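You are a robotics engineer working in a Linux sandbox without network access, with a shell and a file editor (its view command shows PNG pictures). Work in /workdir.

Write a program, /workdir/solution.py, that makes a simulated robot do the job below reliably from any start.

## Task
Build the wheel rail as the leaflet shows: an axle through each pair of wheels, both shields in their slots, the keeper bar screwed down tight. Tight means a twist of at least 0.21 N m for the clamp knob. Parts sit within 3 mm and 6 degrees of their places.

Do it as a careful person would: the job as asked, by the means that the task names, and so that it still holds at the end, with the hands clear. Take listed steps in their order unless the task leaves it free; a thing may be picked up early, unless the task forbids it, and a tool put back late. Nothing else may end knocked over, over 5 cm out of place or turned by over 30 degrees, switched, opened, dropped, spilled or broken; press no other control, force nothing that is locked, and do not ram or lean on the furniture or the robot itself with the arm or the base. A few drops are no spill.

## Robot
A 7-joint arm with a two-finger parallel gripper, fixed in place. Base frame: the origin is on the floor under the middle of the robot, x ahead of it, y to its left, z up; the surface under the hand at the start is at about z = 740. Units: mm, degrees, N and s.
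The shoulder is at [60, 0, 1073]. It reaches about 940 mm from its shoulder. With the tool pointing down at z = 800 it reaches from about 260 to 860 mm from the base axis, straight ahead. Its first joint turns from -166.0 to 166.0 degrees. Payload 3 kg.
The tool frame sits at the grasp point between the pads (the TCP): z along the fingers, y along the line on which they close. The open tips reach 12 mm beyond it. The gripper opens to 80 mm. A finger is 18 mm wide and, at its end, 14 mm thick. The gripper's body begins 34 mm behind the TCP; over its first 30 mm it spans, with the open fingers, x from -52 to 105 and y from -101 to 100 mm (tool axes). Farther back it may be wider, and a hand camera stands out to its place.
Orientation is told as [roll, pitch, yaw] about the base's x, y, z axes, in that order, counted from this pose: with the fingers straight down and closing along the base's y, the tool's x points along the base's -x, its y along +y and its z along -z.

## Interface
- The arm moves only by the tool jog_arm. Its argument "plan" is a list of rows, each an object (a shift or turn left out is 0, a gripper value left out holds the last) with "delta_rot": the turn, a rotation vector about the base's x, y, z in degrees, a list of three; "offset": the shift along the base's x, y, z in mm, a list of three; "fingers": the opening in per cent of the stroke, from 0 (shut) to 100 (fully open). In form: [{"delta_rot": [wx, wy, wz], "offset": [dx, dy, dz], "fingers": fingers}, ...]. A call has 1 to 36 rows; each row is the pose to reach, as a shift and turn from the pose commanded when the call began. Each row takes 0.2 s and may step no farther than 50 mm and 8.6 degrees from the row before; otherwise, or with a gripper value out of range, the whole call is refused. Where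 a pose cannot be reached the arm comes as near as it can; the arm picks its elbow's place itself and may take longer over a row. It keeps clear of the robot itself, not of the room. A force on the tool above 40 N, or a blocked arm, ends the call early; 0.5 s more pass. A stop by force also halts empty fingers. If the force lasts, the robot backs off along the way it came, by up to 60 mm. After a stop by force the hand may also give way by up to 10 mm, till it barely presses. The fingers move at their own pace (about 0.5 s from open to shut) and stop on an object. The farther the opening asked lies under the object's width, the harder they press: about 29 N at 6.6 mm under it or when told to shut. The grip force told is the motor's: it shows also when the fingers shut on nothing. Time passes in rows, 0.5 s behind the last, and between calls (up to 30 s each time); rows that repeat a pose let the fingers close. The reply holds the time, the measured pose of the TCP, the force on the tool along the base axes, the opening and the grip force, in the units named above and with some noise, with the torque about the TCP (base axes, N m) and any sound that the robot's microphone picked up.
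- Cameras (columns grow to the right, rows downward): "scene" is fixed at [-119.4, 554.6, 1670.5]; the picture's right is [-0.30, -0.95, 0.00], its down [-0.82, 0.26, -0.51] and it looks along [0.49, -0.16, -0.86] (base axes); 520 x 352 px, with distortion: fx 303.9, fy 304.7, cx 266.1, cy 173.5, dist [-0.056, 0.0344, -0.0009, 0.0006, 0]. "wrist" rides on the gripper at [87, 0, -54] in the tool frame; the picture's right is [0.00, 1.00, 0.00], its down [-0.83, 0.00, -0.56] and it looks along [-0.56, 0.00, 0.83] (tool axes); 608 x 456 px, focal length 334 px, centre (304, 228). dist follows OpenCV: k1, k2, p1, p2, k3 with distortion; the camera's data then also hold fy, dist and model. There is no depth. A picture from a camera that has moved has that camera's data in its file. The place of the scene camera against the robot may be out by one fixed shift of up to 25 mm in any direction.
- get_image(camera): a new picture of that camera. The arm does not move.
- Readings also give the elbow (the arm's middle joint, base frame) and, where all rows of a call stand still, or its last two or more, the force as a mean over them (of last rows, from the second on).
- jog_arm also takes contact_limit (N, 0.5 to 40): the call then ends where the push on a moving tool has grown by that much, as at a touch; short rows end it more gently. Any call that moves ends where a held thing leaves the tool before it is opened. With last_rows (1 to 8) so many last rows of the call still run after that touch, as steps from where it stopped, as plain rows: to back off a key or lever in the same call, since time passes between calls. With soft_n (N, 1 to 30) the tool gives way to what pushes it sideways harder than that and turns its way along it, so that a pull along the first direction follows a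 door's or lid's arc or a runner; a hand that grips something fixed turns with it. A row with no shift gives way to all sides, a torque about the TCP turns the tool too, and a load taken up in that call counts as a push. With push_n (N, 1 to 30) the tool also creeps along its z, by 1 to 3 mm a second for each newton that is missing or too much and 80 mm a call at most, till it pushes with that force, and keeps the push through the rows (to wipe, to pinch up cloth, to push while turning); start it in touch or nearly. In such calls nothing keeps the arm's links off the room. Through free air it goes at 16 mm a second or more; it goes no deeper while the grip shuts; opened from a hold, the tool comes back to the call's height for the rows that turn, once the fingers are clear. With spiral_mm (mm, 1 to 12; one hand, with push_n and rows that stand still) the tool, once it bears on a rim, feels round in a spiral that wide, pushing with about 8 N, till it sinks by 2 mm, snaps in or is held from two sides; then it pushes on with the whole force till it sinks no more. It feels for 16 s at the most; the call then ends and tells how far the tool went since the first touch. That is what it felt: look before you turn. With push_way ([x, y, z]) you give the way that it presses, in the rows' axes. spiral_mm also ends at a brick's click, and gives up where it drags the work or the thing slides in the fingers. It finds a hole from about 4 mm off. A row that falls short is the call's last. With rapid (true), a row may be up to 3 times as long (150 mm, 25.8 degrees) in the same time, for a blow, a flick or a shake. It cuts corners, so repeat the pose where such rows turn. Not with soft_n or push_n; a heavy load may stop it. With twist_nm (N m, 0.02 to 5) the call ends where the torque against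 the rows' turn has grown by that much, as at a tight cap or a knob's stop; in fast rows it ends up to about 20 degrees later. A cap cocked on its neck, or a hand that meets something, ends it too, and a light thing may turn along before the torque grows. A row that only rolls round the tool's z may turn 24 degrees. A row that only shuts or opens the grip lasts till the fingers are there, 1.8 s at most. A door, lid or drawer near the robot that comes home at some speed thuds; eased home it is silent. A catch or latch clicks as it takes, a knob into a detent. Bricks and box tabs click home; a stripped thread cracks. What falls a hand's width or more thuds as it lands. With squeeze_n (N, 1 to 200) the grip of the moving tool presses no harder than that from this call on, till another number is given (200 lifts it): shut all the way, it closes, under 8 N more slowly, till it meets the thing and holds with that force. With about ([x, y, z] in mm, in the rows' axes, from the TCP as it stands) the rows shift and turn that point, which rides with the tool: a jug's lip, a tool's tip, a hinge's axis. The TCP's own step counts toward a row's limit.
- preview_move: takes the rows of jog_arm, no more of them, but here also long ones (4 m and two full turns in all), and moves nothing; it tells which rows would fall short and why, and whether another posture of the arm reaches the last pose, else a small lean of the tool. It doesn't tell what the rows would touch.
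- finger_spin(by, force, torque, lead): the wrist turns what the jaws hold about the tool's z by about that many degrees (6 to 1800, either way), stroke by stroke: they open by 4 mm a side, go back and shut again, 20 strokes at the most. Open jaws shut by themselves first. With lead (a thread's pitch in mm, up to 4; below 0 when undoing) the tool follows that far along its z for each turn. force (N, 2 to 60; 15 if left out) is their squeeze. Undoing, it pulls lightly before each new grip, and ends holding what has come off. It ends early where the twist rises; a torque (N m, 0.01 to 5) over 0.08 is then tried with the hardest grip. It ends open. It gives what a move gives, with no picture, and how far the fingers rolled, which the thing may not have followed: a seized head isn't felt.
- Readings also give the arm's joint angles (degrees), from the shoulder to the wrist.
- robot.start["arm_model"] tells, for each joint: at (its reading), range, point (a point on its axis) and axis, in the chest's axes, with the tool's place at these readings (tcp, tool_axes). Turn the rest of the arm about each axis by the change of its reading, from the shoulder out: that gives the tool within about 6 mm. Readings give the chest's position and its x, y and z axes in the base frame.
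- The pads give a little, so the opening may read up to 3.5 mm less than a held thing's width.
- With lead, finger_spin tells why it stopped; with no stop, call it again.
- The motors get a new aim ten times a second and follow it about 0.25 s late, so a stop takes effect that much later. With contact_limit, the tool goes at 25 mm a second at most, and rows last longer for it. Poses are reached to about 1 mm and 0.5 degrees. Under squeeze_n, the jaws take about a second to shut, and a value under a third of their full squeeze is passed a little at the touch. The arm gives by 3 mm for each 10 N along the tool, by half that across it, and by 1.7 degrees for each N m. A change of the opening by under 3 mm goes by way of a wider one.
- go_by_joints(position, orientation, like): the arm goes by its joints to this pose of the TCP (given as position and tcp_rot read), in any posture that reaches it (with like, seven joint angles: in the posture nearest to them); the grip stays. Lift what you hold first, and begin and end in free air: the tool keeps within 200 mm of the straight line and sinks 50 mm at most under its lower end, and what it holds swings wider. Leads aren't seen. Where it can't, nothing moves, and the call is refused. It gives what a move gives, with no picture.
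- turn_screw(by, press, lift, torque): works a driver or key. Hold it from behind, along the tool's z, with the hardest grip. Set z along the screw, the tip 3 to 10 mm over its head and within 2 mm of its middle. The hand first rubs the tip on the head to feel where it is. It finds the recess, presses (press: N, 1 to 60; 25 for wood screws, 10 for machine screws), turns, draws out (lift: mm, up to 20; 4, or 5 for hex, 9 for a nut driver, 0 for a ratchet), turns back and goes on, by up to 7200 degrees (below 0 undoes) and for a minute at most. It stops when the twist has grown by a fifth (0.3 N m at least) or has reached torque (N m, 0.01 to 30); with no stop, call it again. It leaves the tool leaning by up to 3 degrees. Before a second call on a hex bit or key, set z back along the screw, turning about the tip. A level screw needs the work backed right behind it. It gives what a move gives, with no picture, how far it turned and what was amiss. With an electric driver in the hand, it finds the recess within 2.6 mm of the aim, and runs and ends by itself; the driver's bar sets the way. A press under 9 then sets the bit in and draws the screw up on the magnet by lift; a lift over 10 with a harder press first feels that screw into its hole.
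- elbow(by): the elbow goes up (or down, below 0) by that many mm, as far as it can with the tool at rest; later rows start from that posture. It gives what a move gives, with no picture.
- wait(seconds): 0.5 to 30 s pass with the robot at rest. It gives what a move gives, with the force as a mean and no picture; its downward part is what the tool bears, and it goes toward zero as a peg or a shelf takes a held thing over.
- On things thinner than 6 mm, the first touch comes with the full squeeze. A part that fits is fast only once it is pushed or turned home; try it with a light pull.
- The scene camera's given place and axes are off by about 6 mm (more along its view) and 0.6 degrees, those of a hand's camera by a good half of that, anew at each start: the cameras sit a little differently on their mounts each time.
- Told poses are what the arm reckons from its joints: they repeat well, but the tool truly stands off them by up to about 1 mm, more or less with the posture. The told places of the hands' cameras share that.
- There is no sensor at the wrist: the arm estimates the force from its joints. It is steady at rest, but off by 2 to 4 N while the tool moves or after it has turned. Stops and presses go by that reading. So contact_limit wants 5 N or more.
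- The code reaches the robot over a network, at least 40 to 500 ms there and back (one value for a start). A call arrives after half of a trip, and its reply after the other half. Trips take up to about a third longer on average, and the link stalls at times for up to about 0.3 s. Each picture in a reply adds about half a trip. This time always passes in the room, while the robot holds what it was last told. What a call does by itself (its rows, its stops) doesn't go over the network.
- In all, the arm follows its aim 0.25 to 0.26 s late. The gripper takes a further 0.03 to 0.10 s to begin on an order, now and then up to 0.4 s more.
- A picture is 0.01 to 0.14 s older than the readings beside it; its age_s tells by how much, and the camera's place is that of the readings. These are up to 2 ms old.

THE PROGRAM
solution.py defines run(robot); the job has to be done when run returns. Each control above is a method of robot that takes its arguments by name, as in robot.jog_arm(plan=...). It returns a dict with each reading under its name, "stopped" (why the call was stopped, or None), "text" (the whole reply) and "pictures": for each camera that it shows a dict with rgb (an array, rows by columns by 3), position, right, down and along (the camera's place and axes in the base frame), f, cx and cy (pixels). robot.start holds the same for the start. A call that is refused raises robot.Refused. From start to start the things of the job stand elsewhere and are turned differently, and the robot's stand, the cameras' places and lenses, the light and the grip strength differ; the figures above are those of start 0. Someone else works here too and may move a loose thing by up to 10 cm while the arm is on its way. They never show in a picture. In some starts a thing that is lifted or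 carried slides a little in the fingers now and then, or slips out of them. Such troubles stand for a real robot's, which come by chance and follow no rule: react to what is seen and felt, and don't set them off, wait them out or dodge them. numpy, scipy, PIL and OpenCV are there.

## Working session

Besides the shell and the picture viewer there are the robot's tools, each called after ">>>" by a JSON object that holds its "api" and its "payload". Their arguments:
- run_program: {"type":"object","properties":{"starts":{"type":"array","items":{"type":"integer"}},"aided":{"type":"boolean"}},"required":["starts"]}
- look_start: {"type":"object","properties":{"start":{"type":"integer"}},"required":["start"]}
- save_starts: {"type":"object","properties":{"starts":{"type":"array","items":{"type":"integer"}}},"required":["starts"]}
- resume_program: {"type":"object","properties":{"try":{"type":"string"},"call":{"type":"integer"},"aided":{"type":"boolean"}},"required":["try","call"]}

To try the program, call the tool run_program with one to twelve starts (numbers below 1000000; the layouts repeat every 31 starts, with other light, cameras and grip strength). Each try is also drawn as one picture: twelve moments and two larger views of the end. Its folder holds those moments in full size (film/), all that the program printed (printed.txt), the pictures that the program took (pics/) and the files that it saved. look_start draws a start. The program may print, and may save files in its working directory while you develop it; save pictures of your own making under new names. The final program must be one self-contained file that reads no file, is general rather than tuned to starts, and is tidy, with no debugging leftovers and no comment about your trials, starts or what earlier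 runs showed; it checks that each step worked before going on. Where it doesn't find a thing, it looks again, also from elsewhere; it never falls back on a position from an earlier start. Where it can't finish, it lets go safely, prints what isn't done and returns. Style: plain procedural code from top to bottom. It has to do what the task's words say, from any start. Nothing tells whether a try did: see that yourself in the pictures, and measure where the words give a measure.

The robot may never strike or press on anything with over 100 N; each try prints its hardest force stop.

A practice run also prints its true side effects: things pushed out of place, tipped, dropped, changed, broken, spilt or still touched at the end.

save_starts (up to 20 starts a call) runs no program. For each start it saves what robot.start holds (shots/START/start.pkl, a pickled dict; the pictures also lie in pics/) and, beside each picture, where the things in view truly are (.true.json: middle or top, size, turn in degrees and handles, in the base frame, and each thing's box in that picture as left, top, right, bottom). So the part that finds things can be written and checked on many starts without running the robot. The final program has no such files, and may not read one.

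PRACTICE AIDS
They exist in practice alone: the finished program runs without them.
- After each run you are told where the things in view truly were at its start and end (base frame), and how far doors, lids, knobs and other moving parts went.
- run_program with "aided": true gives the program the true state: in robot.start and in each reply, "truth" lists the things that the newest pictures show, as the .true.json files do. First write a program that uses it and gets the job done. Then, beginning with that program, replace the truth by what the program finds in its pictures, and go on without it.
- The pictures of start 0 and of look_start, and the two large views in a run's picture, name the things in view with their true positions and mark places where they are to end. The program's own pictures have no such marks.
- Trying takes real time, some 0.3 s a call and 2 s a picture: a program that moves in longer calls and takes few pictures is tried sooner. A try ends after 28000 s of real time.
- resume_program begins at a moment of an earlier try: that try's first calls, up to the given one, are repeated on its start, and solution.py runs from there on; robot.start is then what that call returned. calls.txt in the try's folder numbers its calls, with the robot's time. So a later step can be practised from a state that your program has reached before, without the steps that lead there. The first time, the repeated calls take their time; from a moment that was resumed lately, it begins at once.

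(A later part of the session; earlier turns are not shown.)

```bash
cd /workdir; sed -n 1,400p src/e_work.py
```

```text
# ---------------------------------------------------------------- taking and setting down

LEANS = (0, 10, -10, 18, -18, 25, -25, 32, -32)
ROCKS = (0, 2, -2, 4, -4, 8, -8, 13, -13, 19, -19)
KNOB_GRIP_Z = 22
# For each part: the width between the fingers, the tool's pose on it, and how unwelcome that grip is.
# From RELAY on, the part cannot be built in with the grip, only stood up within easy reach;
# from LAY on, it can only be laid down there.
RELAY, LAY = 1000, 2000
GRIPS = {
    'wheel': [(20, pose(z=21), 0)]
    + [(55.5, pose(yaw=90, pitch=lean) @ pose(z=3), RELAY + 2 * abs(lean - 3)) for lean in LEANS + (-40, 55)]
    + [(55.5, pose(yaw=90, pitch=lean) @ pose(z=z), LAY + z) for lean in range(63, 120, 9) for z in (3, 11)],
    'axle': [(7.3, pose(x, pitch=lean), (RELAY + abs(x)) * bool(x or lean))
             for lean in LEANS for x in (0, 12, -12, 24, -24, 36, -36)]
    + [(7.3, pose(x, z=9.3), RELAY + 100 + abs(x)) for x in (0, 30, -30, 41, -41)],
    'shield': [(3.5, pose(z=20), 0), (3.5, pose(z=27), 100)]
    + [(46, pose(x, roll=90) @ pose(z=z), LAY + z + abs(x)) for x in range(-132, 133, 22) for z in (3, 9)],
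    'keeper': [(16, pose(z=35), 0), (16, pose(z=42), 200)]
    + [(21, pose(z=30, roll=roll) @ pose(z=5), RELAY) for roll in both(39)]
    + [(16, pose(x, 0, 30, roll=roll) @ pose(z=z), LAY + z + abs(x))
       for x, z, roll in grid(range(-75, 76, 25), (3, 11), (-90, 90, 180))],
    'knob': [(25, pose(z=17, pitch=lean) @ pose(z=KNOB_GRIP_Z - 17), 0) for lean in LEANS]
    + [(25, pose(side * short, 0, KNOB_GRIP_Z, pitch=side * 36), short) for short in (8, 13) for side in SIDES]
    + [(25, pose(z=17, pitch=55) @ pose(z=5), RELAY), (25, pose(z=17, pitch=145) @ pose(z=5), LAY)]
    + [(23, pose(z=11.5, roll=roll) @ pose(z=z), LAY + z) for z in (2, 8) for roll in both(90)],
}
# How the hand may swing with a grip, and how unwelcome that is: about a round part's axis, or so that
# the part rocks into line.
SWINGS = {
    'wheel': [(pose(pitch=spin), 0) for spin in (8, -8, *range(0, 360, 15))],
    'axle': [(pose(roll=lean), 0) for lean in LEANS],
    'shield': [(pose(roll=rock), 10 * abs(rock)) for rock in ROCKS[:5]]
    + [(pose(roll=flip) @ pose(z=23 - 7.4 / np.cos(np.radians(rock)), roll=rock) @ pose(z=-15.6), 200 + 2 * rock)
       for rock in (0, 12, 24, 36, 45, 52, 58, 64) for flip in (0, 180)],
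    'keeper': [(pose(z=25, roll=rock) @ pose(z=-25), 10 * abs(rock)) for rock in ROCKS],
    'knob': [(pose(z=17 + abs(rock) / 9, yaw=yaw, roll=rock) @ pose(z=-17), 10 * np.hypot(yaw, rock))
             for rock in (0, 7, -7, 13, -13, 19, -19) for yaw in (0, 15, -15)],
}
# Where a long part can lie on its side across a rack's ridges, high enough to be taken from aside.
PERCHES = ([('axle board', pose(x, y, yaw=90)) for x in (0, 44, -44) for y in (0, 20, -20)]
           + [('wheel tray', pose(x, y, yaw=90)) for x in both(44) for y in (0, 20, -20, 42, -42, 62, -62)]
           + [('shield tray', pose(x, y)) for x in (0, 40, -40) for y in both(21)])
# How it is laid there: the keeper as near upright as the hand can lean, so that it topples on from there.
PERCH_LIES = {'shield': [pose(roll=90)], 'keeper': [pose(roll=roll) @ pose(z=-30) for roll in (15, 30, 50, 90, 140)]}


def ways_round(place, step=180):
    return [place @ pose(yaw=yaw) for yaw in range(0, 360, step)]


def lean_of(tool):
    return tilt(tool @ DOWN)


def between_pads(kind, lying, tool, depth):
    """Where across the jaws those edge points of a part lie that are between the pads, up to that depth."""
    x, y, z = apply(inv(tool) @ lying, SHAPES[kind]['edges'][:, 0]).T
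    return y[(abs(x) < 9) & (z < depth)]


def best_grip(part, lying, most=np.inf):
    """The handiest grip on the part, as it lies, that the arm reaches and the hand has room for; else None.
    Where the fingertips would meet the floor the grip is lifted, as long as both pads still catch the part."""
    kind, choices = part['kind'], []
    lying = moved(lying, UP * max(0, STATE['bench'] - lowest_point([(SHAPES[kind], lying)])))
    ways = ways_round(lying, 60 if kind == 'knob' else 180)
    for (width, on_part, dislike), (swing, effort), way in product(GRIPS[kind], SWINGS[kind], ways):
        tool = way @ swing @ on_part @ DOWN
        if dislike + effort < most and lean_of(tool) < 53:
            roll = wrap(heading(-tool[:3, 0]) - heading(tool[:3, 3] - SHOULDER) - 50)
            choices.append((dislike + effort + lean_of(tool) + abs(roll) / 50, width, tool, way, swing))
    margin = 1.1 if part['fallen'] else 0.3
    unsure = kind == 'axle' and part['fallen'] or kind == 'knob' and tilt(lying) > 20
    for cost, width, tool, way, swing in sorted(choices, key=lambda choice: choice[0]):
        span = np.max(2 * abs(between_pads(kind, lying, tool, 12)), initial=width)
        for opening in np.add(max(span - 3, width), (14, 7)) if within_reach(tool) else ():
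            lift = max(0, floor_under(tool) + 1.2 - lowest_point(finger_bodies(tool, opening)))
            low = moved(tool, UP * lift)
            above, bite = low @ pose(z=-42 if width > 50 else -22), between_pads(kind, lying, low, 10)
            catches = not lift or lift < 10 + 9 * abs(tool[2, 0]) and all((s * bite > width / 4).any() for s in SIDES)
            closing = np.linspace(span, width, 4) if part['fallen'] else ()
            shuts = catches and all(all_clear(finger_bodies(low, gap), [part], -0.3) for gap in closing)
            way_in = [low, above] + line(above, raised(above), 40)
            if shuts and all(hand_fits(step, opening, [part], margin) for step in way_in):
                shallow = not len(between_pads(kind, lying, low, 0))
                return {'tool': low, 'above': above, 'opening': opening, 'width': width, 'place': way @ swing,
                        'span': span, 'lying': way, 'final': cost < RELAY and not unsure,
                        'on floor': lift > 0 and kind in ('axle', 'shield') or kind == 'axle' and shallow}
    return None


def plan_grip(part):
    grip = best_grip(part, where(part))
    if grip is None:
        raise Blocked(f"the hand cannot get at the {part['kind']}")
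    return grip


def measure_lying(part, views):
    """Measures a part that is to be taken, and first the rack that it lies in."""
    spread = {'knob': (8, 8, 8, 1, 1, 12), 'keeper': (8, 8, 6, 2, 2, 1.5),
              'axle': (3, 0.5, 0.3, 0.001, 0.001, 0.5)}.get(part['kind'], level(4, 2, 0.3))
    if part['on']:
        measure(part['on'], views, level(6, 2))
    elif len(views) == 1:
        spread = level(8, spread[5], 6 * (part['kind'] == 'keeper') + 0.01)
    measure(part, views, any_way(part['kind'], 2.5) if part['fallen'] else spread)


def take(part, views):
    """Measures the part and grips it. Returns whether the grip will do to build it in.
    A part that is gripped askew is lifted so that it can swing into line; if it does not, it counts as wedged."""
    kind = part['kind']
    if kind in ('shield', 'keeper', 'knob'):
        views = views + [look_down_on(part)]
        measure_lying(part, views)
    grip = plan_grip(part)
    travel(raised(grip['above']), 80 if kind == 'axle' else grip['opening'])
    measure_lying(part, views + [snap()])
    grip = plan_grip(part)
    if norm(turn_between(STATE['aim'], grip['above'])) > 7:
        travel(raised(grip['above']))
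    path = line(STATE['aim'], grip['above'], 30) + [grip['above']]
    wary = {'contact_limit': 12} if part['fallen'] else {}
    if follow(path, [grip['opening']] * len(path), **wary):
        feel(moved(grip['tool'], -UP * 3 * grip['on floor']), 9)
    if height_over(grip['tool']) > 2:
        move(raised(grip['above'], TOOL['pose'][2, 3] + 10))
        lose(part)
        raise Trouble(f'the fingers met something on the way to the {kind}')
    off = apply(inv(TOOL['pose']), grip['tool'][:3, 3])
    if grip['width'] > 40:
        set_fingers(0, squeeze_n=7)
    set_fingers(0, squeeze_n=200)
    skewed = grip['span'] > grip['width'] + 1.5
    if skewed:
        log('    . jammed', STATE['opening'])  #DEV
        move(moved(STATE['aim'], UP * 32), 3)
    log('gripped', kind, STATE['opening'], off, tool_numbers(grip['tool']), grip['span'], grip['final'])  #DEV
    wedged = kind in ('keeper', 'knob') and skewed and grip['width'] + 1 < STATE['opening'] < grip['span'] + 2
    if abs(STATE['opening'] - grip['width']) > 2 and not wedged:
        if skewed and STATE['opening'] > 2:
            feel(grip['tool'])
        set_fingers(grip['opening'])
        lose(part)
        raise Trouble(f'the fingers did not get the {kind}')
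    in_fingers = pose(off[0], 0, off[2]) @ inv(grip['tool']) @ grip['lying' if wedged else 'place']
    part.update({'on': TOOL, 'pose': in_fingers, 'width': STATE['opening'], 'fallen': False})
    if kind == 'axle':
        best_fit(part, look_alikes(part), [snap()], (2, 0.6, 0.3, 0.001, 0.3, 0.3), TOOL['pose'][:3, :3])
        log('axle at', part['pose'])  #DEV
    move(moved(STATE['aim'], UP * 20), 10)
    return grip['final'] and not wedged


def holding(part, place):
    """The tool's pose with which the held part is at that place."""
    return place @ inv(part['pose'])


def best_way_round(part, place, roll):
    """Of the two equal poses at a place, the one that suits the wrist best; None if there is no room."""
    if not all_clear([(SHAPES[part['kind']], place)], [thing for thing in THINGS if not thing['fallen']], 0):
        return None
    places = [p for p in ways_round(place) if hand_fits(moved(holding(part, p), UP * 4), part['width'] + 5)]
    return min(places, key=lambda p: abs(tool_numbers(holding(part, p))[3] - roll), default=None)


def measure_held(part, view):
    """Measures how the part sits in the fingers, where it may have slid."""
    spread = {'wheel': (1.2, 0.5, 1.2, 0.3, 3, 0.3) if part['width'] > 50 else (6, 0.5, 4, 0.3, 0.001, 0.3),
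              'axle': (0.1, 0.5, 1.5, 0.001, 2, 0.3), 'keeper': (0.01, 0.5, 3, 0.1, 3, 0.2),
              'shield': (0.01, 0.5, 2, 0.1, 6, 0.2), 'knob': (0.05, 0.3, 2, 0.1, 0.1, 0.5)}[part['kind']]
    axes = where(part if part['kind'] == 'knob' else TOOL)[:3, :3]
    gripped = part['pose']
    slid = [moved(gripped, -slide * TOOL['pose'][2, :3]) for slide in (0, 3, 6, 9, 12)]
    share = best_fit(part, slid, [view], spread, axes)
    log('held', part['kind'], share, (part['pose'] - gripped)[:3, 3], turn_between(gripped, part['pose']))  #DEV
    if share < 0.25:
        part['pose'] = gripped
    return share >= 0.25


def bring_over(part, support, seat, roll=90):
    """Carries the part over a seat, measures it and the support, and returns the tool's goal."""
    place = best_way_round(part, where(support) @ seat, roll)
    if place is None:
        raise Trouble(f"the hand has no room to put the {part['kind']} in")
    seat = inv(where(support)) @ place
    travel(raised(holding(part, place)))
    view = snap()
    if part['kind'] != 'shield' and not measure_held(part, view) and support is the('frame'):
        raise Trouble(f"the {part['kind']} sits askew in the fingers")
    measure(support, [view], level(5, 2))
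    return holding(part, where(support) @ seat)


def height_over(goal):
    return (TOOL['pose'] - goal)[2, 3]


def descend(goal):
    """Goes down to the goal. While a fallen part is missing it may lie below, so the hand then feels its way."""
    if not any(thing['fallen'] and thing['lost'] for thing in THINGS):
        move(goal)
    elif not feel(goal):
        raise Trouble('something lies in the way')


def feel_for_rim(goal, rim):
    """Rests the held shield beside its slots, which levels it in the fingers, and returns the
    height over the goal at which it does rest there."""
    beside = goal @ pose(y=5 * np.sign((goal - where(the('frame')))[:3, 3] @ goal[:3, 1]))
    descend(moved(beside, UP * (rim + 14)))
    if feel(moved(beside, UP * (rim - 12)), step=2):
        raise Trouble('the shield does not meet the posts')
    log('rim', height_over(goal) - rim)  #DEV
    rim = height_over(goal)
    move(moved(beside, UP * (rim + 3)))
    return rim


def lower_into(goal, rim, depth, stirs=(0, 1.2, 2, 3)):
    """Lowers the held part to the tool's goal, through an opening whose rim it meets so far above that.
    Before each try it circles by that try's stir, under a light push. Returns whether it got in so deep."""
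    descend(moved(goal, UP * (rim + 3)))
    log('entry', inv(goal) @ TOOL['pose'])  #DEV
    for radius in stirs:
        if radius:
            top = min(height_over(goal) + 1.5, rim)
            follow([moved(goal, radius * min(1, 0.4 + 1.3 * t, 6 - 6 * t) * turn(UP * 1800 * t)[:, 0]
                          + UP * (top - 3.8 * t)) for t in np.linspace(0, 1, 31)], contact_limit=14)
        feel(moved(goal, -UP), step=2 if rim < 25 else 3)
        log('lowered', radius, height_over(goal))  #DEV
        if height_over(goal) < max(rim - depth, 1.5):
            return True
    return False


def let_go(part, on, room=5):
    set_place(part, where(part), on)
    follow([raised(STATE['aim'], TOOL['pose'][2, 3])] * 3, [None, None, part['width'] + room])


def set_in_rack(part):
    """Puts the held part into the nearest free slot of its rack. Returns whether one took it."""
    kind, roll = part['kind'], tool_numbers(TOOL['pose'])[3]
    rack = the(RACKS[kind][0])
    shifts = (0, 5, -5, 10, -10, 14, -14) if kind == 'axle' else [0]
    slots = [slot @ pose(x) for x in shifts for slot in free_slots(part)]
    places = [(slot, best_way_round(part, where(rack) @ slot, roll)) for slot in slots]
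    for slot in [slot for slot, place in places if place is not None and lean_of(holding(part, place)) < 42][:2]:
        goal = bring_over(part, rack, slot, roll)
        rim = feel_for_rim(goal, 16) if kind == 'shield' else 20
        across = (where(rack) @ slot)[:3, 1] * (1.8 if kind == 'wheel' else 0.9)
        for aside in np.outer((0, 1, -1, 2, -2, 0.5, -0.5), across):
            if lower_into(moved(goal, aside), rim, {'knob': 11, 'shield': 12}.get(kind, 17), [0]):
                let_go(part, rack, 10)
                part['pose'] = slot
                return True
    return False


def free_perches(part):
    """Poses in which the long part rests on a perch, clear of all else."""
    shape = SHAPES[part['kind']]
    for lie, (rack, spot) in product(PERCH_LIES[part['kind']], PERCHES):
        for way, board in product(ways_round(where(the(rack)) @ spot), bodies(things(rack))):
            least = max(20, -lowest_point([(shape, lie)]))
            places = (way @ pose(z=least + z) @ lie for z in np.arange(0, 40, 0.5))
            place = next(place for place in places if not too_near((shape, place), board, -0.2))
            if all_clear([(shape, place)], [part, the(rack)], 5):
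                yield place


def resting_places(part):
    """Free places for the held part: standing or lying on the bench. A long part lies on a perch instead."""
    shape, lies, bare = SHAPES[part['kind']], LIES, STATE['bare spots']
    if part['kind'] in PERCH_LIES:
        lies = lies[:1]
        yield from free_perches(part)
    spots = [pose(x, y) for x, y, _ in bare[np.argsort(
        norm(bare[:, :2] - TOOL['pose'][:2, 3], axis=1) / 20 - bare[:, 2].clip(0, 90))]]
    spots = [spot for spot in spots if 380 < distance_out(spot) < 780 and over_bench(spot @ DOWN, 70)]
    for lie, spot, yaw in product(lies, spots[:80], range(0, 360, 20)):
        place = spot @ pose(z=STATE['bench'] - lowest_point([(shape, lie)]), yaw=yaw) @ lie
        ends = apply(place, grid(np.linspace(-1, 1, 7) * shape['high'][0], 0, 0))
        room = (bare[:, 2] - norm(ends[:, None, :2] - bare[:, :2], axis=2)).max(axis=1).min()
        lean = min(lean_of(holding(part, way)) for way in ways_round(place))
        if room > 20 and lean < 60 and all_clear([(shape, place)], [part], 25):
            yield place


def better_place(part):
    """A place for the held part where it can be had with a better grip, or else with any."""
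    for most in (LAY, np.inf):
        for place in resting_places(part):
            place = best_way_round(part, place, tool_numbers(TOOL['pose'])[3])
            if place is not None and best_grip(part, place, most):
                return place
    raise Trouble(f"there is no place to set the {part['kind']} down")


def set_aside(part):
    """Lays the held part down gently; it is looked for again afterwards, as it may settle."""
    place = better_place(part)
    travel(raised(holding(part, place)))
    measure_held(part, snap())
    goal = holding(part, place)
    descend(moved(goal, UP * 30))
    for force in (8, 12):
        if height_over(goal) > 1.5:
            feel(moved(goal, -UP * 4), force, 3)
            log('bench', force, height_over(goal))  #DEV
    let_go(part, None, 10)
    lose(part)


def set_down(part):
    if not set_in_rack(part):
        set_aside(part)
    move(STATE['aim'] @ pose(z=-30))


def slants(tool):
    """The pose, and the same with the hand leant towards the robot and the shut fingers as low."""
    leant = tool_pose(*tool_numbers(tool)[:5], -20)
    return tool, moved(leant, UP * (lowest_point(finger_bodies(tool, 0)) - lowest_point(finger_bodies(leant, 0))))


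def pushes(part, way):
    """Poses of the shut fingers just behind the part, from which to push it that way."""
    body = bodies([part])[0]
    middle = np.mean(bounds(body), axis=0)
    behind = pose(*middle[:2], max(middle[2] + 5, floor_under(pose(*middle)) + 13), heading(way))

    def touches(tool, ahead, margin):
        return any(too_near(finger, body, margin) for finger in finger_bodies(moved(tool, ahead * way), 0))

    for aside, yaw in product((0, 6, -6), range(0, 360, 90)):
        for tool in slants(behind @ pose(y=aside, yaw=yaw) @ DOWN):
            ahead = next(ahead for ahead in range(-10, -300, -3) if not touches(tool, ahead, 3))
            if touches(tool, ahead + 12, -1.5):
                yield moved(tool, ahead * way)


def presses(part):
    """Poses of the shut fingers on top of the part, from which to drag it."""
    lying, shape = where(part), SHAPES[part['kind']]
    points = apply(lying, shape['edges'][:, 0])
    top = pose(*points.mean(axis=0)[:2], points[:, 2].max() + 11, heading(lying[:3, 0]))
    for x, y, yaw in product((0, 0.5, -0.5), (0, 7, -7), range(0, 360, 30)):
        yield top @ pose(x * shape['high'][0], y, yaw=yaw) @ DOWN


def shoves(part):
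    """Ways to bring the part to where it can be gripped, the safest first: the shut fingers' pose,
    their shift, and whether they press on it."""
    kind, lying = part['kind'], where(part)
    flat = pose(roll=90 * round(heading(lying[2, 2:0:-1]) / 90))
    ways = [way[:3, 0] for way in ways_round(pose(yaw=heading(lying[:3, 0])), 15)]
    for (pressing, room), distance, way in product(((False, 3), (True, 3), (False, 1), (True, 0.3)),
                                                   (25, 45, 80, 115, 150), ways):
        shifts = np.outer(np.linspace(0, distance, distance // 15 + 3), way)
        places = [moved(lying, shift) for shift in shifts[1:]]
        if all_clear([(SHAPES[kind], place) for place in places], [part], -0.5 if room > 1 else -2.5):
            for tool in presses(part) if pressing else pushes(part, way):
                if all(hand_fits(moved(tool, shift + UP * (room - 1)), 0, [part], room) for shift in shifts):
                    if all(best_grip(part, laid_down(kind, p, flat)[0]) or best_grip(part, p) for p in places[-2:]):
                        yield tool, shifts[-1], pressing
                    break


def shove_free(part):
    """Pushes or drags a part that is hemmed in out into the open, each time in another way."""
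    part['shoves'] += 1
    choices = list(islice(shoves(part), part['shoves']))
    if not choices:
        raise Blocked(f"the hand cannot get at the {part['kind']}")
    tool, shift, pressing = choices[-1]
    log('dragging', tool, shift, pressing)  #DEV
    approach(moved(tool, UP * 5 * pressing), 0)
    lose(part)
    if not pressing:
        feel(moved(tool, shift * (1 + 4 / norm(shift))), 12)
    elif not feel(moved(tool, -UP * 23), step=2) and abs(height_over(tool)) < 4:
        move(moved(STATE['aim'], -UP * 3))
        feel(moved(STATE['aim'], shift), 20)


# ---------------------------------------------------------------- wheels, shields and keeper

def leave_in_frame(part, room=5):
    part['placed'] = True
    let_go(part, the('frame'), room)
```

```bash
cd /workdir; sed -n 400,700p src/e_work.py; cat src/z_dev.py; cat dev/resume.py; cat dev/inject2.py; cat dev/lib.py
```

```text
def put_wheel(wheel, seat):
    if not lower_into(bring_over(wheel, the('frame'), seat @ pose(z=1.5)), 33, 24):
        raise Trouble('the wheel does not go into its cradle')
    leave_in_frame(wheel)


def put_shield(shield, seat):
    """The ribs stop the fingers, so the shield slides the last bit by itself."""
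    goal = bring_over(shield, the('frame'), seat @ pose(z=8.5))
    if not lower_into(goal, feel_for_rim(goal, 19.9), 17, (1.8, 1.2, 2, 3)):
        raise Trouble('the shield does not go into its slots')
    leave_in_frame(shield)


def put_keeper(keeper, seat):
    """The keeper hides most of the frame. The wheels stop the fingers, so it slides the last bit by itself."""
    the('frame')['least share'] = 0.2
    if not lower_into(bring_over(keeper, the('frame'), seat @ pose(z=8)), 7.3, 4, (1.5, 1.2, 2, 3)):
        raise Trouble('the keeper does not go over the studs')
    leave_in_frame(keeper, 3.5)


def check_seated(part, seat):
    """Looks whether the part sits in its seat; if not, it is to be taken again."""
    kind = part['kind']
    if kind == 'wheel' and norm((STATE['aim'] - where(part))[:2, 3]) < 10:
        move(raised(STATE['aim']))
        view = snap()
    else:
        view = look_down_on(the('frame'), 275)
    part['pose'] = seat
    measure(the('frame'), [view], level(5, 2))
    measure(part, [view], level(4, 2, 4) if kind == 'wheel' else (2, 2, 4, 0.5, 1, 0.5))
    if not sits_in(part, where(the('frame')) @ seat, PLAY[kind]):
        lose(part)
        raise Trouble(f'the {kind} is not in its seat')
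    part['pose'] = seat


# ---------------------------------------------------------------- axles

# Shifts sideways and upwards for an axle that catches, and how far from its seat the fingers meet the outer rib.
NUDGES = ((0, 0), (0, -1), (1.2, 0), (-1.2, 0), (0, 1), (2.4, -0.5), (-2.4, -0.5), (0, -2), (0, 2))
RIB_STOP = 50
AXLE_SEATS = [pose(x, 0, 44.4, yaw=-90) for x in STATIONS]


def plan_axle(axle, seat):
    """Where the axle starts, in the frame's axes: from either side, its tail lifted if need be."""
    frame = where(the('frame'))
    for lift, home in product((0, 3, 5), ways_round(seat)):
        start = home @ pose(x=34, pitch=-lift) @ pose(x=46)
        place = best_way_round(axle, frame @ start, 0)
        if place is not None and all_clear([(SHAPES['axle'], place)], things('frame', 'wheel', 'axle'), 1):
            return inv(frame) @ place, lift
    raise Trouble('there is no room beside the frame to push the axle in')


def axle_home(axle, seat):
    """The axle's seat, with its x towards the side that the axle comes from."""
    return max(ways_round(where(the('frame')) @ seat), key=lambda home: (inv(home) @ where(axle))[0, 3])


def slide_axle(axle, home, lift=0):
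    """Slides the held axle in till the fingers are at the rib, shifting it a little where it catches.
    Returns whether it went in."""
    start = STATE['aim']
    flat = moved(start, 0, home[:3, 1] * lift)
    on_axle = apply(flat, axle['pose'][:3, 3] * [0, 1, 1])
    end = moved(flat, apply(home, (RIB_STOP, 0, 0)) - on_axle)
    for aside, up in NUDGES:
        nudge = home[:3, 1] * aside + UP * up
        if lift:
            feel(moved(start, nudge - home[:3, 0] * 12), 12)
        feel(moved(end, nudge), 12)
        short = (TOOL['pose'] - end)[:3, 3] @ home[:3, 0]
        log('axle in', aside, up, short)  #DEV
        if short < 3:
            return True
        move(start if lift else moved(end, home[:3, 0] * (short + 5)), 5)
    return False


def put_axle(axle, seat):
    """Slides the axle in from the side, through the first wheel of its pair."""
    gripped, (start, lift) = axle['pose'], plan_axle(axle, seat)
    goal = bring_over(axle, the('frame'), start, 0)
    if not sits_in(axle, TOOL['pose'] @ gripped, 2):
        raise Trouble('the axle has slid in the fingers')
    descend(moved(goal, UP * 13))
    feel(goal)
    if not slide_axle(axle, axle_home(axle, seat), lift):
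        move(goal, 5)
        raise Trouble('the axle does not go into the first wheel')
    leave_in_frame(axle, 8)


def push_axle_home(axle, seat):
    """Takes the axle by its tail to lead it through the second wheel, then pushes on its end."""
    home = axle_home(axle, seat)
    facing = min((way @ DOWN for way in ways_round(home)), key=lambda tool: (
        not hand_fits(moved(tool, home[:3, 0] * 75), 15, [axle]), norm(turn_between(STATE['aim'], tool))))

    def at(distance, up=0):
        return moved(facing, home[:3, 0] * distance + UP * up)

    def out(place):
        return (inv(home) @ place)[0, 3]

    tail = out(where(axle)) + 46
    approach(at(max(tail - 14, RIB_STOP)), 15)
    if tail > 70:
        set_fingers(0)
        if abs(STATE['opening'] - axle['width']) > 2:
            lose(axle)
            raise Trouble("the fingers did not get the axle's tail")
        axle['on'], axle['pose'] = TOOL, inv(at(tail - 14)) @ home @ pose(x=tail - 46)
        if not slide_axle(axle, home):
            axle['placed'] = False
            move(at(113), 5)
            raise Trouble('the axle does not go into the second wheel')
        let_go(axle, the('frame'), 8)
    move(at(out(where(axle)) + 60))
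    set_fingers(0)
    feel(at(54.8, 2), 15)
    short = out(TOOL['pose']) - 54.8
    log('axle home', short)  #DEV
    set_place(axle, home @ pose(x=short), the('frame'))
    move(at(59 + short, 2))
    if short > 1.5:
        raise Trouble('the axle does not go home')


def check_axles(side):
    """Pushes home any axle that a knock has shifted out to that side, into the way of the shield."""
    view = look_down_on(the('frame'), 275)
    measure(the('frame'), [view], level(5, 2))
    for axle in things('axle'):
        seat = min(AXLE_SEATS, key=lambda seat: norm((seat - axle['pose'])[:3, 3]))
        best_fit(axle, [pose(y=side * out) @ seat for out in range(0, 21, 4)], [view],
                 (3, 0.5, 0.5, 0.01, 0.01, 0.01), where(axle)[:3, :3])
        log('axle check', inv(seat) @ axle['pose'])  #DEV
        if side * axle['pose'][1, 3] > 1.5:
            push_axle_home(axle, seat)


# ---------------------------------------------------------------- knobs

THREAD_PITCH = 1.0
THREAD_LENGTH = 6.1


def put_knob(knob, seat):
    """Sets the knob on its stud and starts the thread with a sixth of a turn."""
    goal = bring_over(knob, the('frame'), seat @ pose(z=THREAD_LENGTH, yaw=30), 120)
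    if not lower_into(moved(goal, -UP * THREAD_LENGTH), 5.2 + THREAD_LENGTH, 2.7):
        raise Trouble('the knob does not go onto its stud')
    place = STATE['aim'] @ knob['pose']
    stroke = [holding(knob, place @ pose(yaw=-angle)) for angle in np.linspace(7.5, 60, 8)]
    knob['strokes'] = 0
    if all(hand_fits(moved(tool, UP * 4), knob['width']) for tool in stroke):
        follow(stroke)
        knob['strokes'] = 1
    log('first stroke', knob['strokes'])  #DEV
    leave_in_frame(knob, 12)


def tighten_knob(knob, seat):
    """Turns the knob home in sixths of a turn, as wider strokes would meet the keeper's leg.
    It is tight when it stands against the full grip, so that its lobes force the jaws apart."""
    tools = [place @ DOWN for place in ways_round(where(the('frame')) @ seat @ pose(z=KNOB_GRIP_Z, yaw=30))]
    start = min(tools, key=lambda tool: abs(tool_numbers(tool)[3] - 120))

    def at(*angles):
        gap = max(0, THREAD_LENGTH - THREAD_PITCH * knob['strokes'] / 6)
        return [moved(start, UP * gap, -UP * angle) for angle in angles]

    new_grip, openings = (60, 60, 40, 20, 0, 0, 0), [None] + [37] * 5 + [0]
    approach(at(60)[0], 37)
    if 'FAST' in globals(): return  #DEV
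    while knob['strokes'] + 3 <= 6 * (THREAD_LENGTH - 0.8) / THREAD_PITCH:
        knob['strokes'] += 3
        follow(3 * at(*new_grip, 20, 40, 60), 3 * (openings + [0] * 3))
        log('spun', knob['strokes'], STATE['opening'])  #DEV
        if abs(STATE['opening'] - knob['width']) > 1.2:
            break
    tight = False
    while not tight and knob['strokes'] < 70 and STATE['opening'] > 20:
        knob['strokes'] += 1
        follow(at(*new_grip), openings)
        for angle in (20, 40, 60):
            before = STATE['opening']
            follow(at(angle - 13, angle - 6, angle))
            log('turned', knob['strokes'], angle, STATE['opening'], STATE['reply']['torque'][2])  #DEV
            tight = STATE['opening'] > max(before + 0.4, knob['width'] + 1.2)
            if tight:
                break
    let_go(knob, the('frame'), 12)
    log('released', STATE['reply']['torque'][2])  #DEV
    knob['pose'] = seat
    view = look_down_on(knob, 200)
    measure(the('frame'), [view], level(5, 2))
    measure(knob, [view], level(1.5, 12, 7))
    if not tight:
        knob.update({'strokes': 40, 'placed': (knob['pose'] - seat)[2, 3] < THREAD_LENGTH - 1})
        raise Trouble('the knob does not get tight')


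# ---------------------------------------------------------------- the job

# In the leaflet's order: the part, its seat in the frame, how it is put there, and how that is finished or checked.
STEPS = ([('wheel', pose(x, y, 43.3), put_wheel, check_seated) for x in STATIONS for y in (19.8, -19.8)]
         + [('axle', seat, put_axle, push_axle_home) for seat in AXLE_SEATS]
         + [('shield', pose(0, y, 35), put_shield, check_seated) for y in (50.55, -50.55)]
         + [('keeper', pose(z=28.7), put_keeper, check_seated)]
         + [('knob', pose(x, 0, 33.2), put_knob, tighten_knob) for x in both(STUD_X)])


def do_step(robot, kind, seat, put, finish):
    """Builds one part in, going on after any trouble from the state that it left. Returns whether it is in."""
    frame, rack = the('frame'), the(RACKS[kind][0])
    first = where(frame)[:3, 3] if kind == 'shield' else SHOULDER
    parts = 2 * sorted((thing for thing in things(kind) if not thing['placed']),
                       key=lambda thing: (not known(thing), norm(where(thing)[:3, 3] - first)))
    for attempt in range(12):
        part = parts[0]
        try:
            find([frame, rack])
            if held() and (kind in ('axle', 'shield') or attempt % 2 == 0):
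                set_down(part)
                if kind == 'shield':
                    check_axles(np.sign(seat[1, 3]))
                parts.sort(key=known)
                part = parts[0]
            views = seek(part, [where(frame) @ seat]) if part['lost'] or part['fallen'] else []
            if views and sits_in(part, where(frame) @ seat, PLAY[kind]):
                set_place(part, where(part), frame)
                part.update({'placed': True, 'fallen': False})
            if part['fallen'] and not best_grip(part, where(part)):
                if len(parts) > parts.count(part) > 1 and not too_near(*bodies([part, frame]), 25):
                    raise Blocked(f'the {kind} is hemmed in')
                shove_free(part)
                continue
            if not part['placed']:
                if not held() and not take(part, views):
                    set_down(part)
                    continue
                put(part, seat)
            finish(part, seat)
            return True
        except (Trouble, robot.Refused) as trouble:
            print(f'Trouble: {trouble}.')
            log('TROUBLE', trouble, TOOL['pose'], STATE['opening']); snap()  #DEV
            if isinstance(trouble, Blocked) and not held() and not part['placed']:
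                parts.remove(part)
            if not parts or STATE['mishaps'] > 5:
                break
    return False


def clear_hand(robot):
    """Sets down what the hand may hold, and lifts it clear of the work."""
    for part in held():
        try:
            set_down(part)
        except (Trouble, robot.Refused):
            set_place(part, where(part), None)
            feel(moved(STATE['aim'], UP * (STATE['bench'] - STATE['aim'][2, 3])))
            set_fingers(part['width'] + 10)
    move(raised(STATE['aim'], 960))


def run(robot):
    done = 0
    try:
        if 'RESUME' in globals(): done = resume(robot)  #DEV
        begin(robot)
        find_everything()
        while done < len(STEPS) and do_step(robot, *STEPS[done]):
            done += 1
            log('==== DONE', done, STEPS[done - 1][0])  #DEV
        clear_hand(robot)
    except (Trouble, robot.Refused) as trouble:
        print(f'Trouble: {trouble}.')
    missing = [step[0] for step in STEPS[done:]]
    print('Not built in: ' + ', '.join(missing) if missing else 'The wheel rail is built.')

import pickle as _pk, time as _tm
_N = [0]
def _f(a):
    if isinstance(a, np.ndarray):
        if a.shape == (4, 4): a = np.r_[a[:3, 3], Rotation.from_matrix(a[:3, :3]).as_euler('xyz', degrees=True)]
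        return '[' + ' '.join('%.2f' % x if abs(x) < 10 else '%.1f' % x for x in a) + ']'
    return '%.2f' % a if isinstance(a, (float, np.floating)) else str(a)
def log(*a):
    s = '%.0f ' % STATE['reply']['clock'] + ' '.join(map(_f, a))
    open('log.txt', 'a').write(s + '\n')
def trace(n, options, miss, miss_turn):
    r = STATE['reply']
    extra = [l for l in r['text'].split('\n') if l.split(':')[0] not in ('clock','position','tcp_rot','ft_force','torque','opening','grip_force','joint angles','elbow','chest position','chest axes',"joints allow a turn about the tool's z of") and 'mean f' not in l]
    log('    .', n, options or '', TOOL['pose'][:3, 3], miss, miss_turn, r['ft_force'], r['torque'][2], r['opening'], r['grip_force'], [int(q) for q in r['joint angles']], extra or '')
def keep(tool):
    _N[0] += 1
    log('  pic', _N[0])
    _pk.dump({'tool': tool, 'opening': STATE['opening'], 'state': {k: v for k, v in STATE.items() if k not in ('robot', 'reply', 'views')}, 'things': THINGS, 'TOOL': TOOL}, open('v%03d.pkl' % _N[0], 'wb'))
def resume(robot):
    import base64
    d = _pk.loads(base64.b64decode(RESUME))
    STATE.update(d['state']); THINGS[:] = d['things']; STATE['robot'] = robot
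    for t in THINGS:
        if t['on'] and t['on']['id'] == -1: t['on'] = TOOL
    if isinstance(STATE.get('bare spots'),list): STATE['bare spots']=np.array([[*p[:2,3],r] for r,p in STATE['bare spots']])
    STATE.setdefault('chance', np.random.default_rng(0)); STATE.setdefault('bench size', (STATE.get('bench length'), 800))
    note(robot.jog_arm(plan=[{}]))
    for t in THINGS: t.setdefault('placed', t.get('done', False)); t.setdefault('least share', 0.3)
    globals().update(begin=lambda r: 0, find_everything=lambda: 0)
    return globals().get('DONE', sum(t['placed'] for t in THINGS))
"""python dev/resume.py 014_start19 PIC [extra.py] -> builds solution.py, prints the call number"""
import sys,base64,os
run,n=sys.argv[1],int(sys.argv[2])
open('/tmp/res.py','w').write('RESUME=%r\n'%base64.b64encode(open(f'/workdir/runs/{run}/v{n:03d}.pkl','rb').read()))
os.system('python /workdir/dev/build.py /tmp/res.py '+' '.join(sys.argv[3:]))
import glob
L=[l for l in open(f'/workdir/runs/{run}/calls.txt') if 'get_image' in l and 'scene' not in l]
t=float([l for l in open(f'/workdir/runs/{run}/log.txt') if l.strip().endswith(f'pic {n}')][0].split()[0])
print(min(L,key=lambda l:abs(float(l.split()[1])-t)))

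FAST = 1
class _Dropper:
    def __init__(s, robot): s.r = robot; s.armed = None
    def __getattr__(s, n): return getattr(s.r, n)
    def jog_arm(s, plan, **o):
        if s.armed is not None and held():
            if s.armed >= 1: s.armed -= 1
            else:
                k = int(s.armed * len(plan)); s.armed = None; w = held()[0]['width']
                rows = [dict(r, fingers=0 if i <= k else (w + 6) / .8) for i, r in enumerate((plan + plan[-1:] * 2)[:k + 2][:36])]
                s.r.jog_arm(plan=rows, **o); s.r.jog_arm(plan=[{'fingers': min(100, (w + 6) / .8)}] * 2)
                rep = s.r.jog_arm(plan=[{'fingers': 0}] * 2)
                log('INJECTED', k)
                return dict(rep, stopped='left the tool')
        return s.r.jog_arm(plan=plan, **o)
def run(robot):
    robot = _Dropper(robot)
    if 'RESUME' in globals(): resume(robot)
    begin(robot); find_everything()
    rng = np.random.default_rng(int(STATE['reply']['position'][0] * 10) + SEED)
    for i in WHICH:
        robot.armed = rng.uniform(*WHEN[STEPS[i][0]]) if i in DROP else None
        ok = do_step(robot, *STEPS[i])
        log('==== DONE' if ok else '==== FAILED', i, STEPS[i][0])
        if not ok: print('FAILED', i); break
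    clear_hand(robot)
import pickle,time,glob,sys
t0=time.time()
for f in sorted(glob.glob('/workdir/src/[a-y]_*.py')): exec(compile(open(f).read(),f,'exec'))
np.set_printoptions(precision=2,suppress=True,linewidth=170)
def old(path,corr=True):
    d=pickle.load(open(path,'rb'));p=d['pic']
    N=np.eye(4);a=np.radians(34.2);N[:3,:3]=np.array([[0,1,0],[-np.cos(a),0,-np.sin(a)],[-np.sin(a),0,np.cos(a)]]).T;N[:3,3]=86.6,0,-53.6
    T=np.eye(4);T[:3,:3]=Rotation.from_matrix(np.array([p['right'],p['down'],p['along']]).T).as_matrix()@N[:3,:3].T;T[:3,3]=d['p']
    STATE.setdefault('mount',N@moved(np.eye(4),[-1.66,2.92,-.46],[.34,.1,-.09]) if corr else N);STATE.setdefault('finger margin',1 if corr else 5)
    v=make_view(p,T,d['opening']);v['truth']=d['truth'];return v
def ps(m): return np.r_[m[:3,3],Rotation.from_matrix(m[:3,:3]).as_euler('xyz',degrees=True)]
def draw(view,things=None,sc=2,crop=None,fingers=False):
    im=cv2.resize((255*(view['rgb'][:,:,::-1]/255)**.75).astype('B'),None,fx=sc,fy=sc,interpolation=cv2.INTER_CUBIC)
    px=[visible_edges(t,view)[1] for t in (THINGS if things is None else things)]
    if fingers:
        for s,p in view['fingers']:
            P=apply(p,s['edges'][:,0]);px.append(project(view,P[~hidden(P,camera(view)[:3,3],view['fingers'])])[0])
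    for x,y in np.vstack(px+[np.zeros((0,2))]): cv2.circle(im,(int((x+.5)*sc),int((y+.5)*sc)),int(sc>=2),(255,0,255),-1)
    im=im[::-1,::-1]
    if crop: im=im[int(crop[1]*sc):int(crop[3]*sc),int(crop[0]*sc):int(crop[2]*sc)]
    return im
def mont(ims,cols,out='a'):
    h=max(i.shape[0] for i in ims);w=max(i.shape[1] for i in ims)
    ims=[cv2.copyMakeBorder(np.ascontiguousarray(i),0,h-i.shape[0],0,w-i.shape[1],0) for i in ims]
    while len(ims)%cols: ims.append(ims[0]*0)
    cv2.imwrite('/workdir/view/'+out+'.png',np.vstack([np.hstack(ims[i:i+cols]) for i in range(0,len(ims),cols)]))
def tune(kind,build,par,pairs,steps=(1,.4,.15),spread=None,axes=None):
    """pairs: (thing, views). coordinate search on sizes"""
    def score(p,w):
        SHAPES[kind]=make_shape(build(**p),step=1.2);s=[]
        for t,vs in pairs:
            for u,_ in pairs: u['lost']=u.get('solo') and u is not t
            for v in vs:
                P,q,n=visible_edges(t,v)
                if len(P): g=edge_profiles(v,q,n,3);k=np.exp(-.5*(np.arange(-6,7)/2/w)**2);s.append(np.sqrt(g+3)@k/k.sum())
        return np.concatenate(s).mean()
    for st,w in zip(steps,(1.2,.6,.3)):
        for rep in range(2):
            score(par,w)
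            if spread:
                for t,vs in pairs:
                    for u,_ in pairs: u['lost']=u.get('solo') and u is not t
                    t['share']=fit(t,vs,spread)
            b=score(par,w)
            for k in par:
                for d in (st,-st):
                    n=0
                    while n<5 and (s:=score({**par,k:par[k]+d},w))>b: b=s;par[k]+=d;n+=1
                    if n: break
    score(par,w);print(kind,{k:round(v,2) for k,v in par.items()})
    for t,_ in pairs: print('  ',ps(t['pose']),round(t.get('share',0),2))
import json,os
def load(run,n,state=True):
    run=glob.glob(f'/workdir/runs/{run}')[0]
    d=pickle.load(open(f'{run}/v{n:03d}.pkl','rb'))
    fs=sorted(glob.glob(run+'/pics/*_wrist.png'));fs=fs[1:]
    v=make_view({'rgb':cv2.imread(fs[n-1])[:,:,::-1],'f':333.8,'cx':304,'cy':228},d['tool'],d['opening'])
    if state:
        STATE.clear();STATE['missed']=[];STATE['chance']=np.random.default_rng(int(os.environ.get('SEED',0)));STATE.update(d['state']);THINGS[:]=d['things'];TOOL['pose']=d['TOOL']['pose']
        if isinstance(STATE.get('bare spots'),list): STATE['bare spots']=np.array([[*p[:2,3],r] for r,p in STATE['bare spots']])
        if 'bench size' not in STATE: STATE['bench size']=(STATE.get('bench length',1400),800)
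        for t in THINGS:
            if t['on'] and t['on']['id']==-1: t['on']=TOOL
    return v
def log(*a): print(*[ps(x) if getattr(x,'shape',0)==(4,4) else round(x,2) if isinstance(x,float) else x for x in a])
def full(run,n):
    vs=[load(run,m) for m in range(1,6)];v=load(run,n)
    if 'wood' not in STATE: map_bench(vs)
    for t in THINGS: t.setdefault('fallen',False);t.setdefault('placed',False)
    return v
import re
def picof(run,key,k=0):
    n=0;out=[]
    for l in open(f'runs/{run}/log.txt'):
        m=re.search(r'pic (\d+)',l)
        if m: n=int(m[1])
        if key in l: out.append(n)
    return out[k]
def raw(run,n,opening=80):
    p=json.load(open(f'/workdir/runs/{run}/pics/{n:03d}_wrist.json'));p['rgb']=cv2.imread(f'/workdir/runs/{run}/pics/{n:03d}_wrist.png')[:,:,::-1]
    eye=pose(*p['position']);eye[:3,:3]=camera_axes(p)
    return make_view(p,eye@inv(STATE['told mount']),opening)
```

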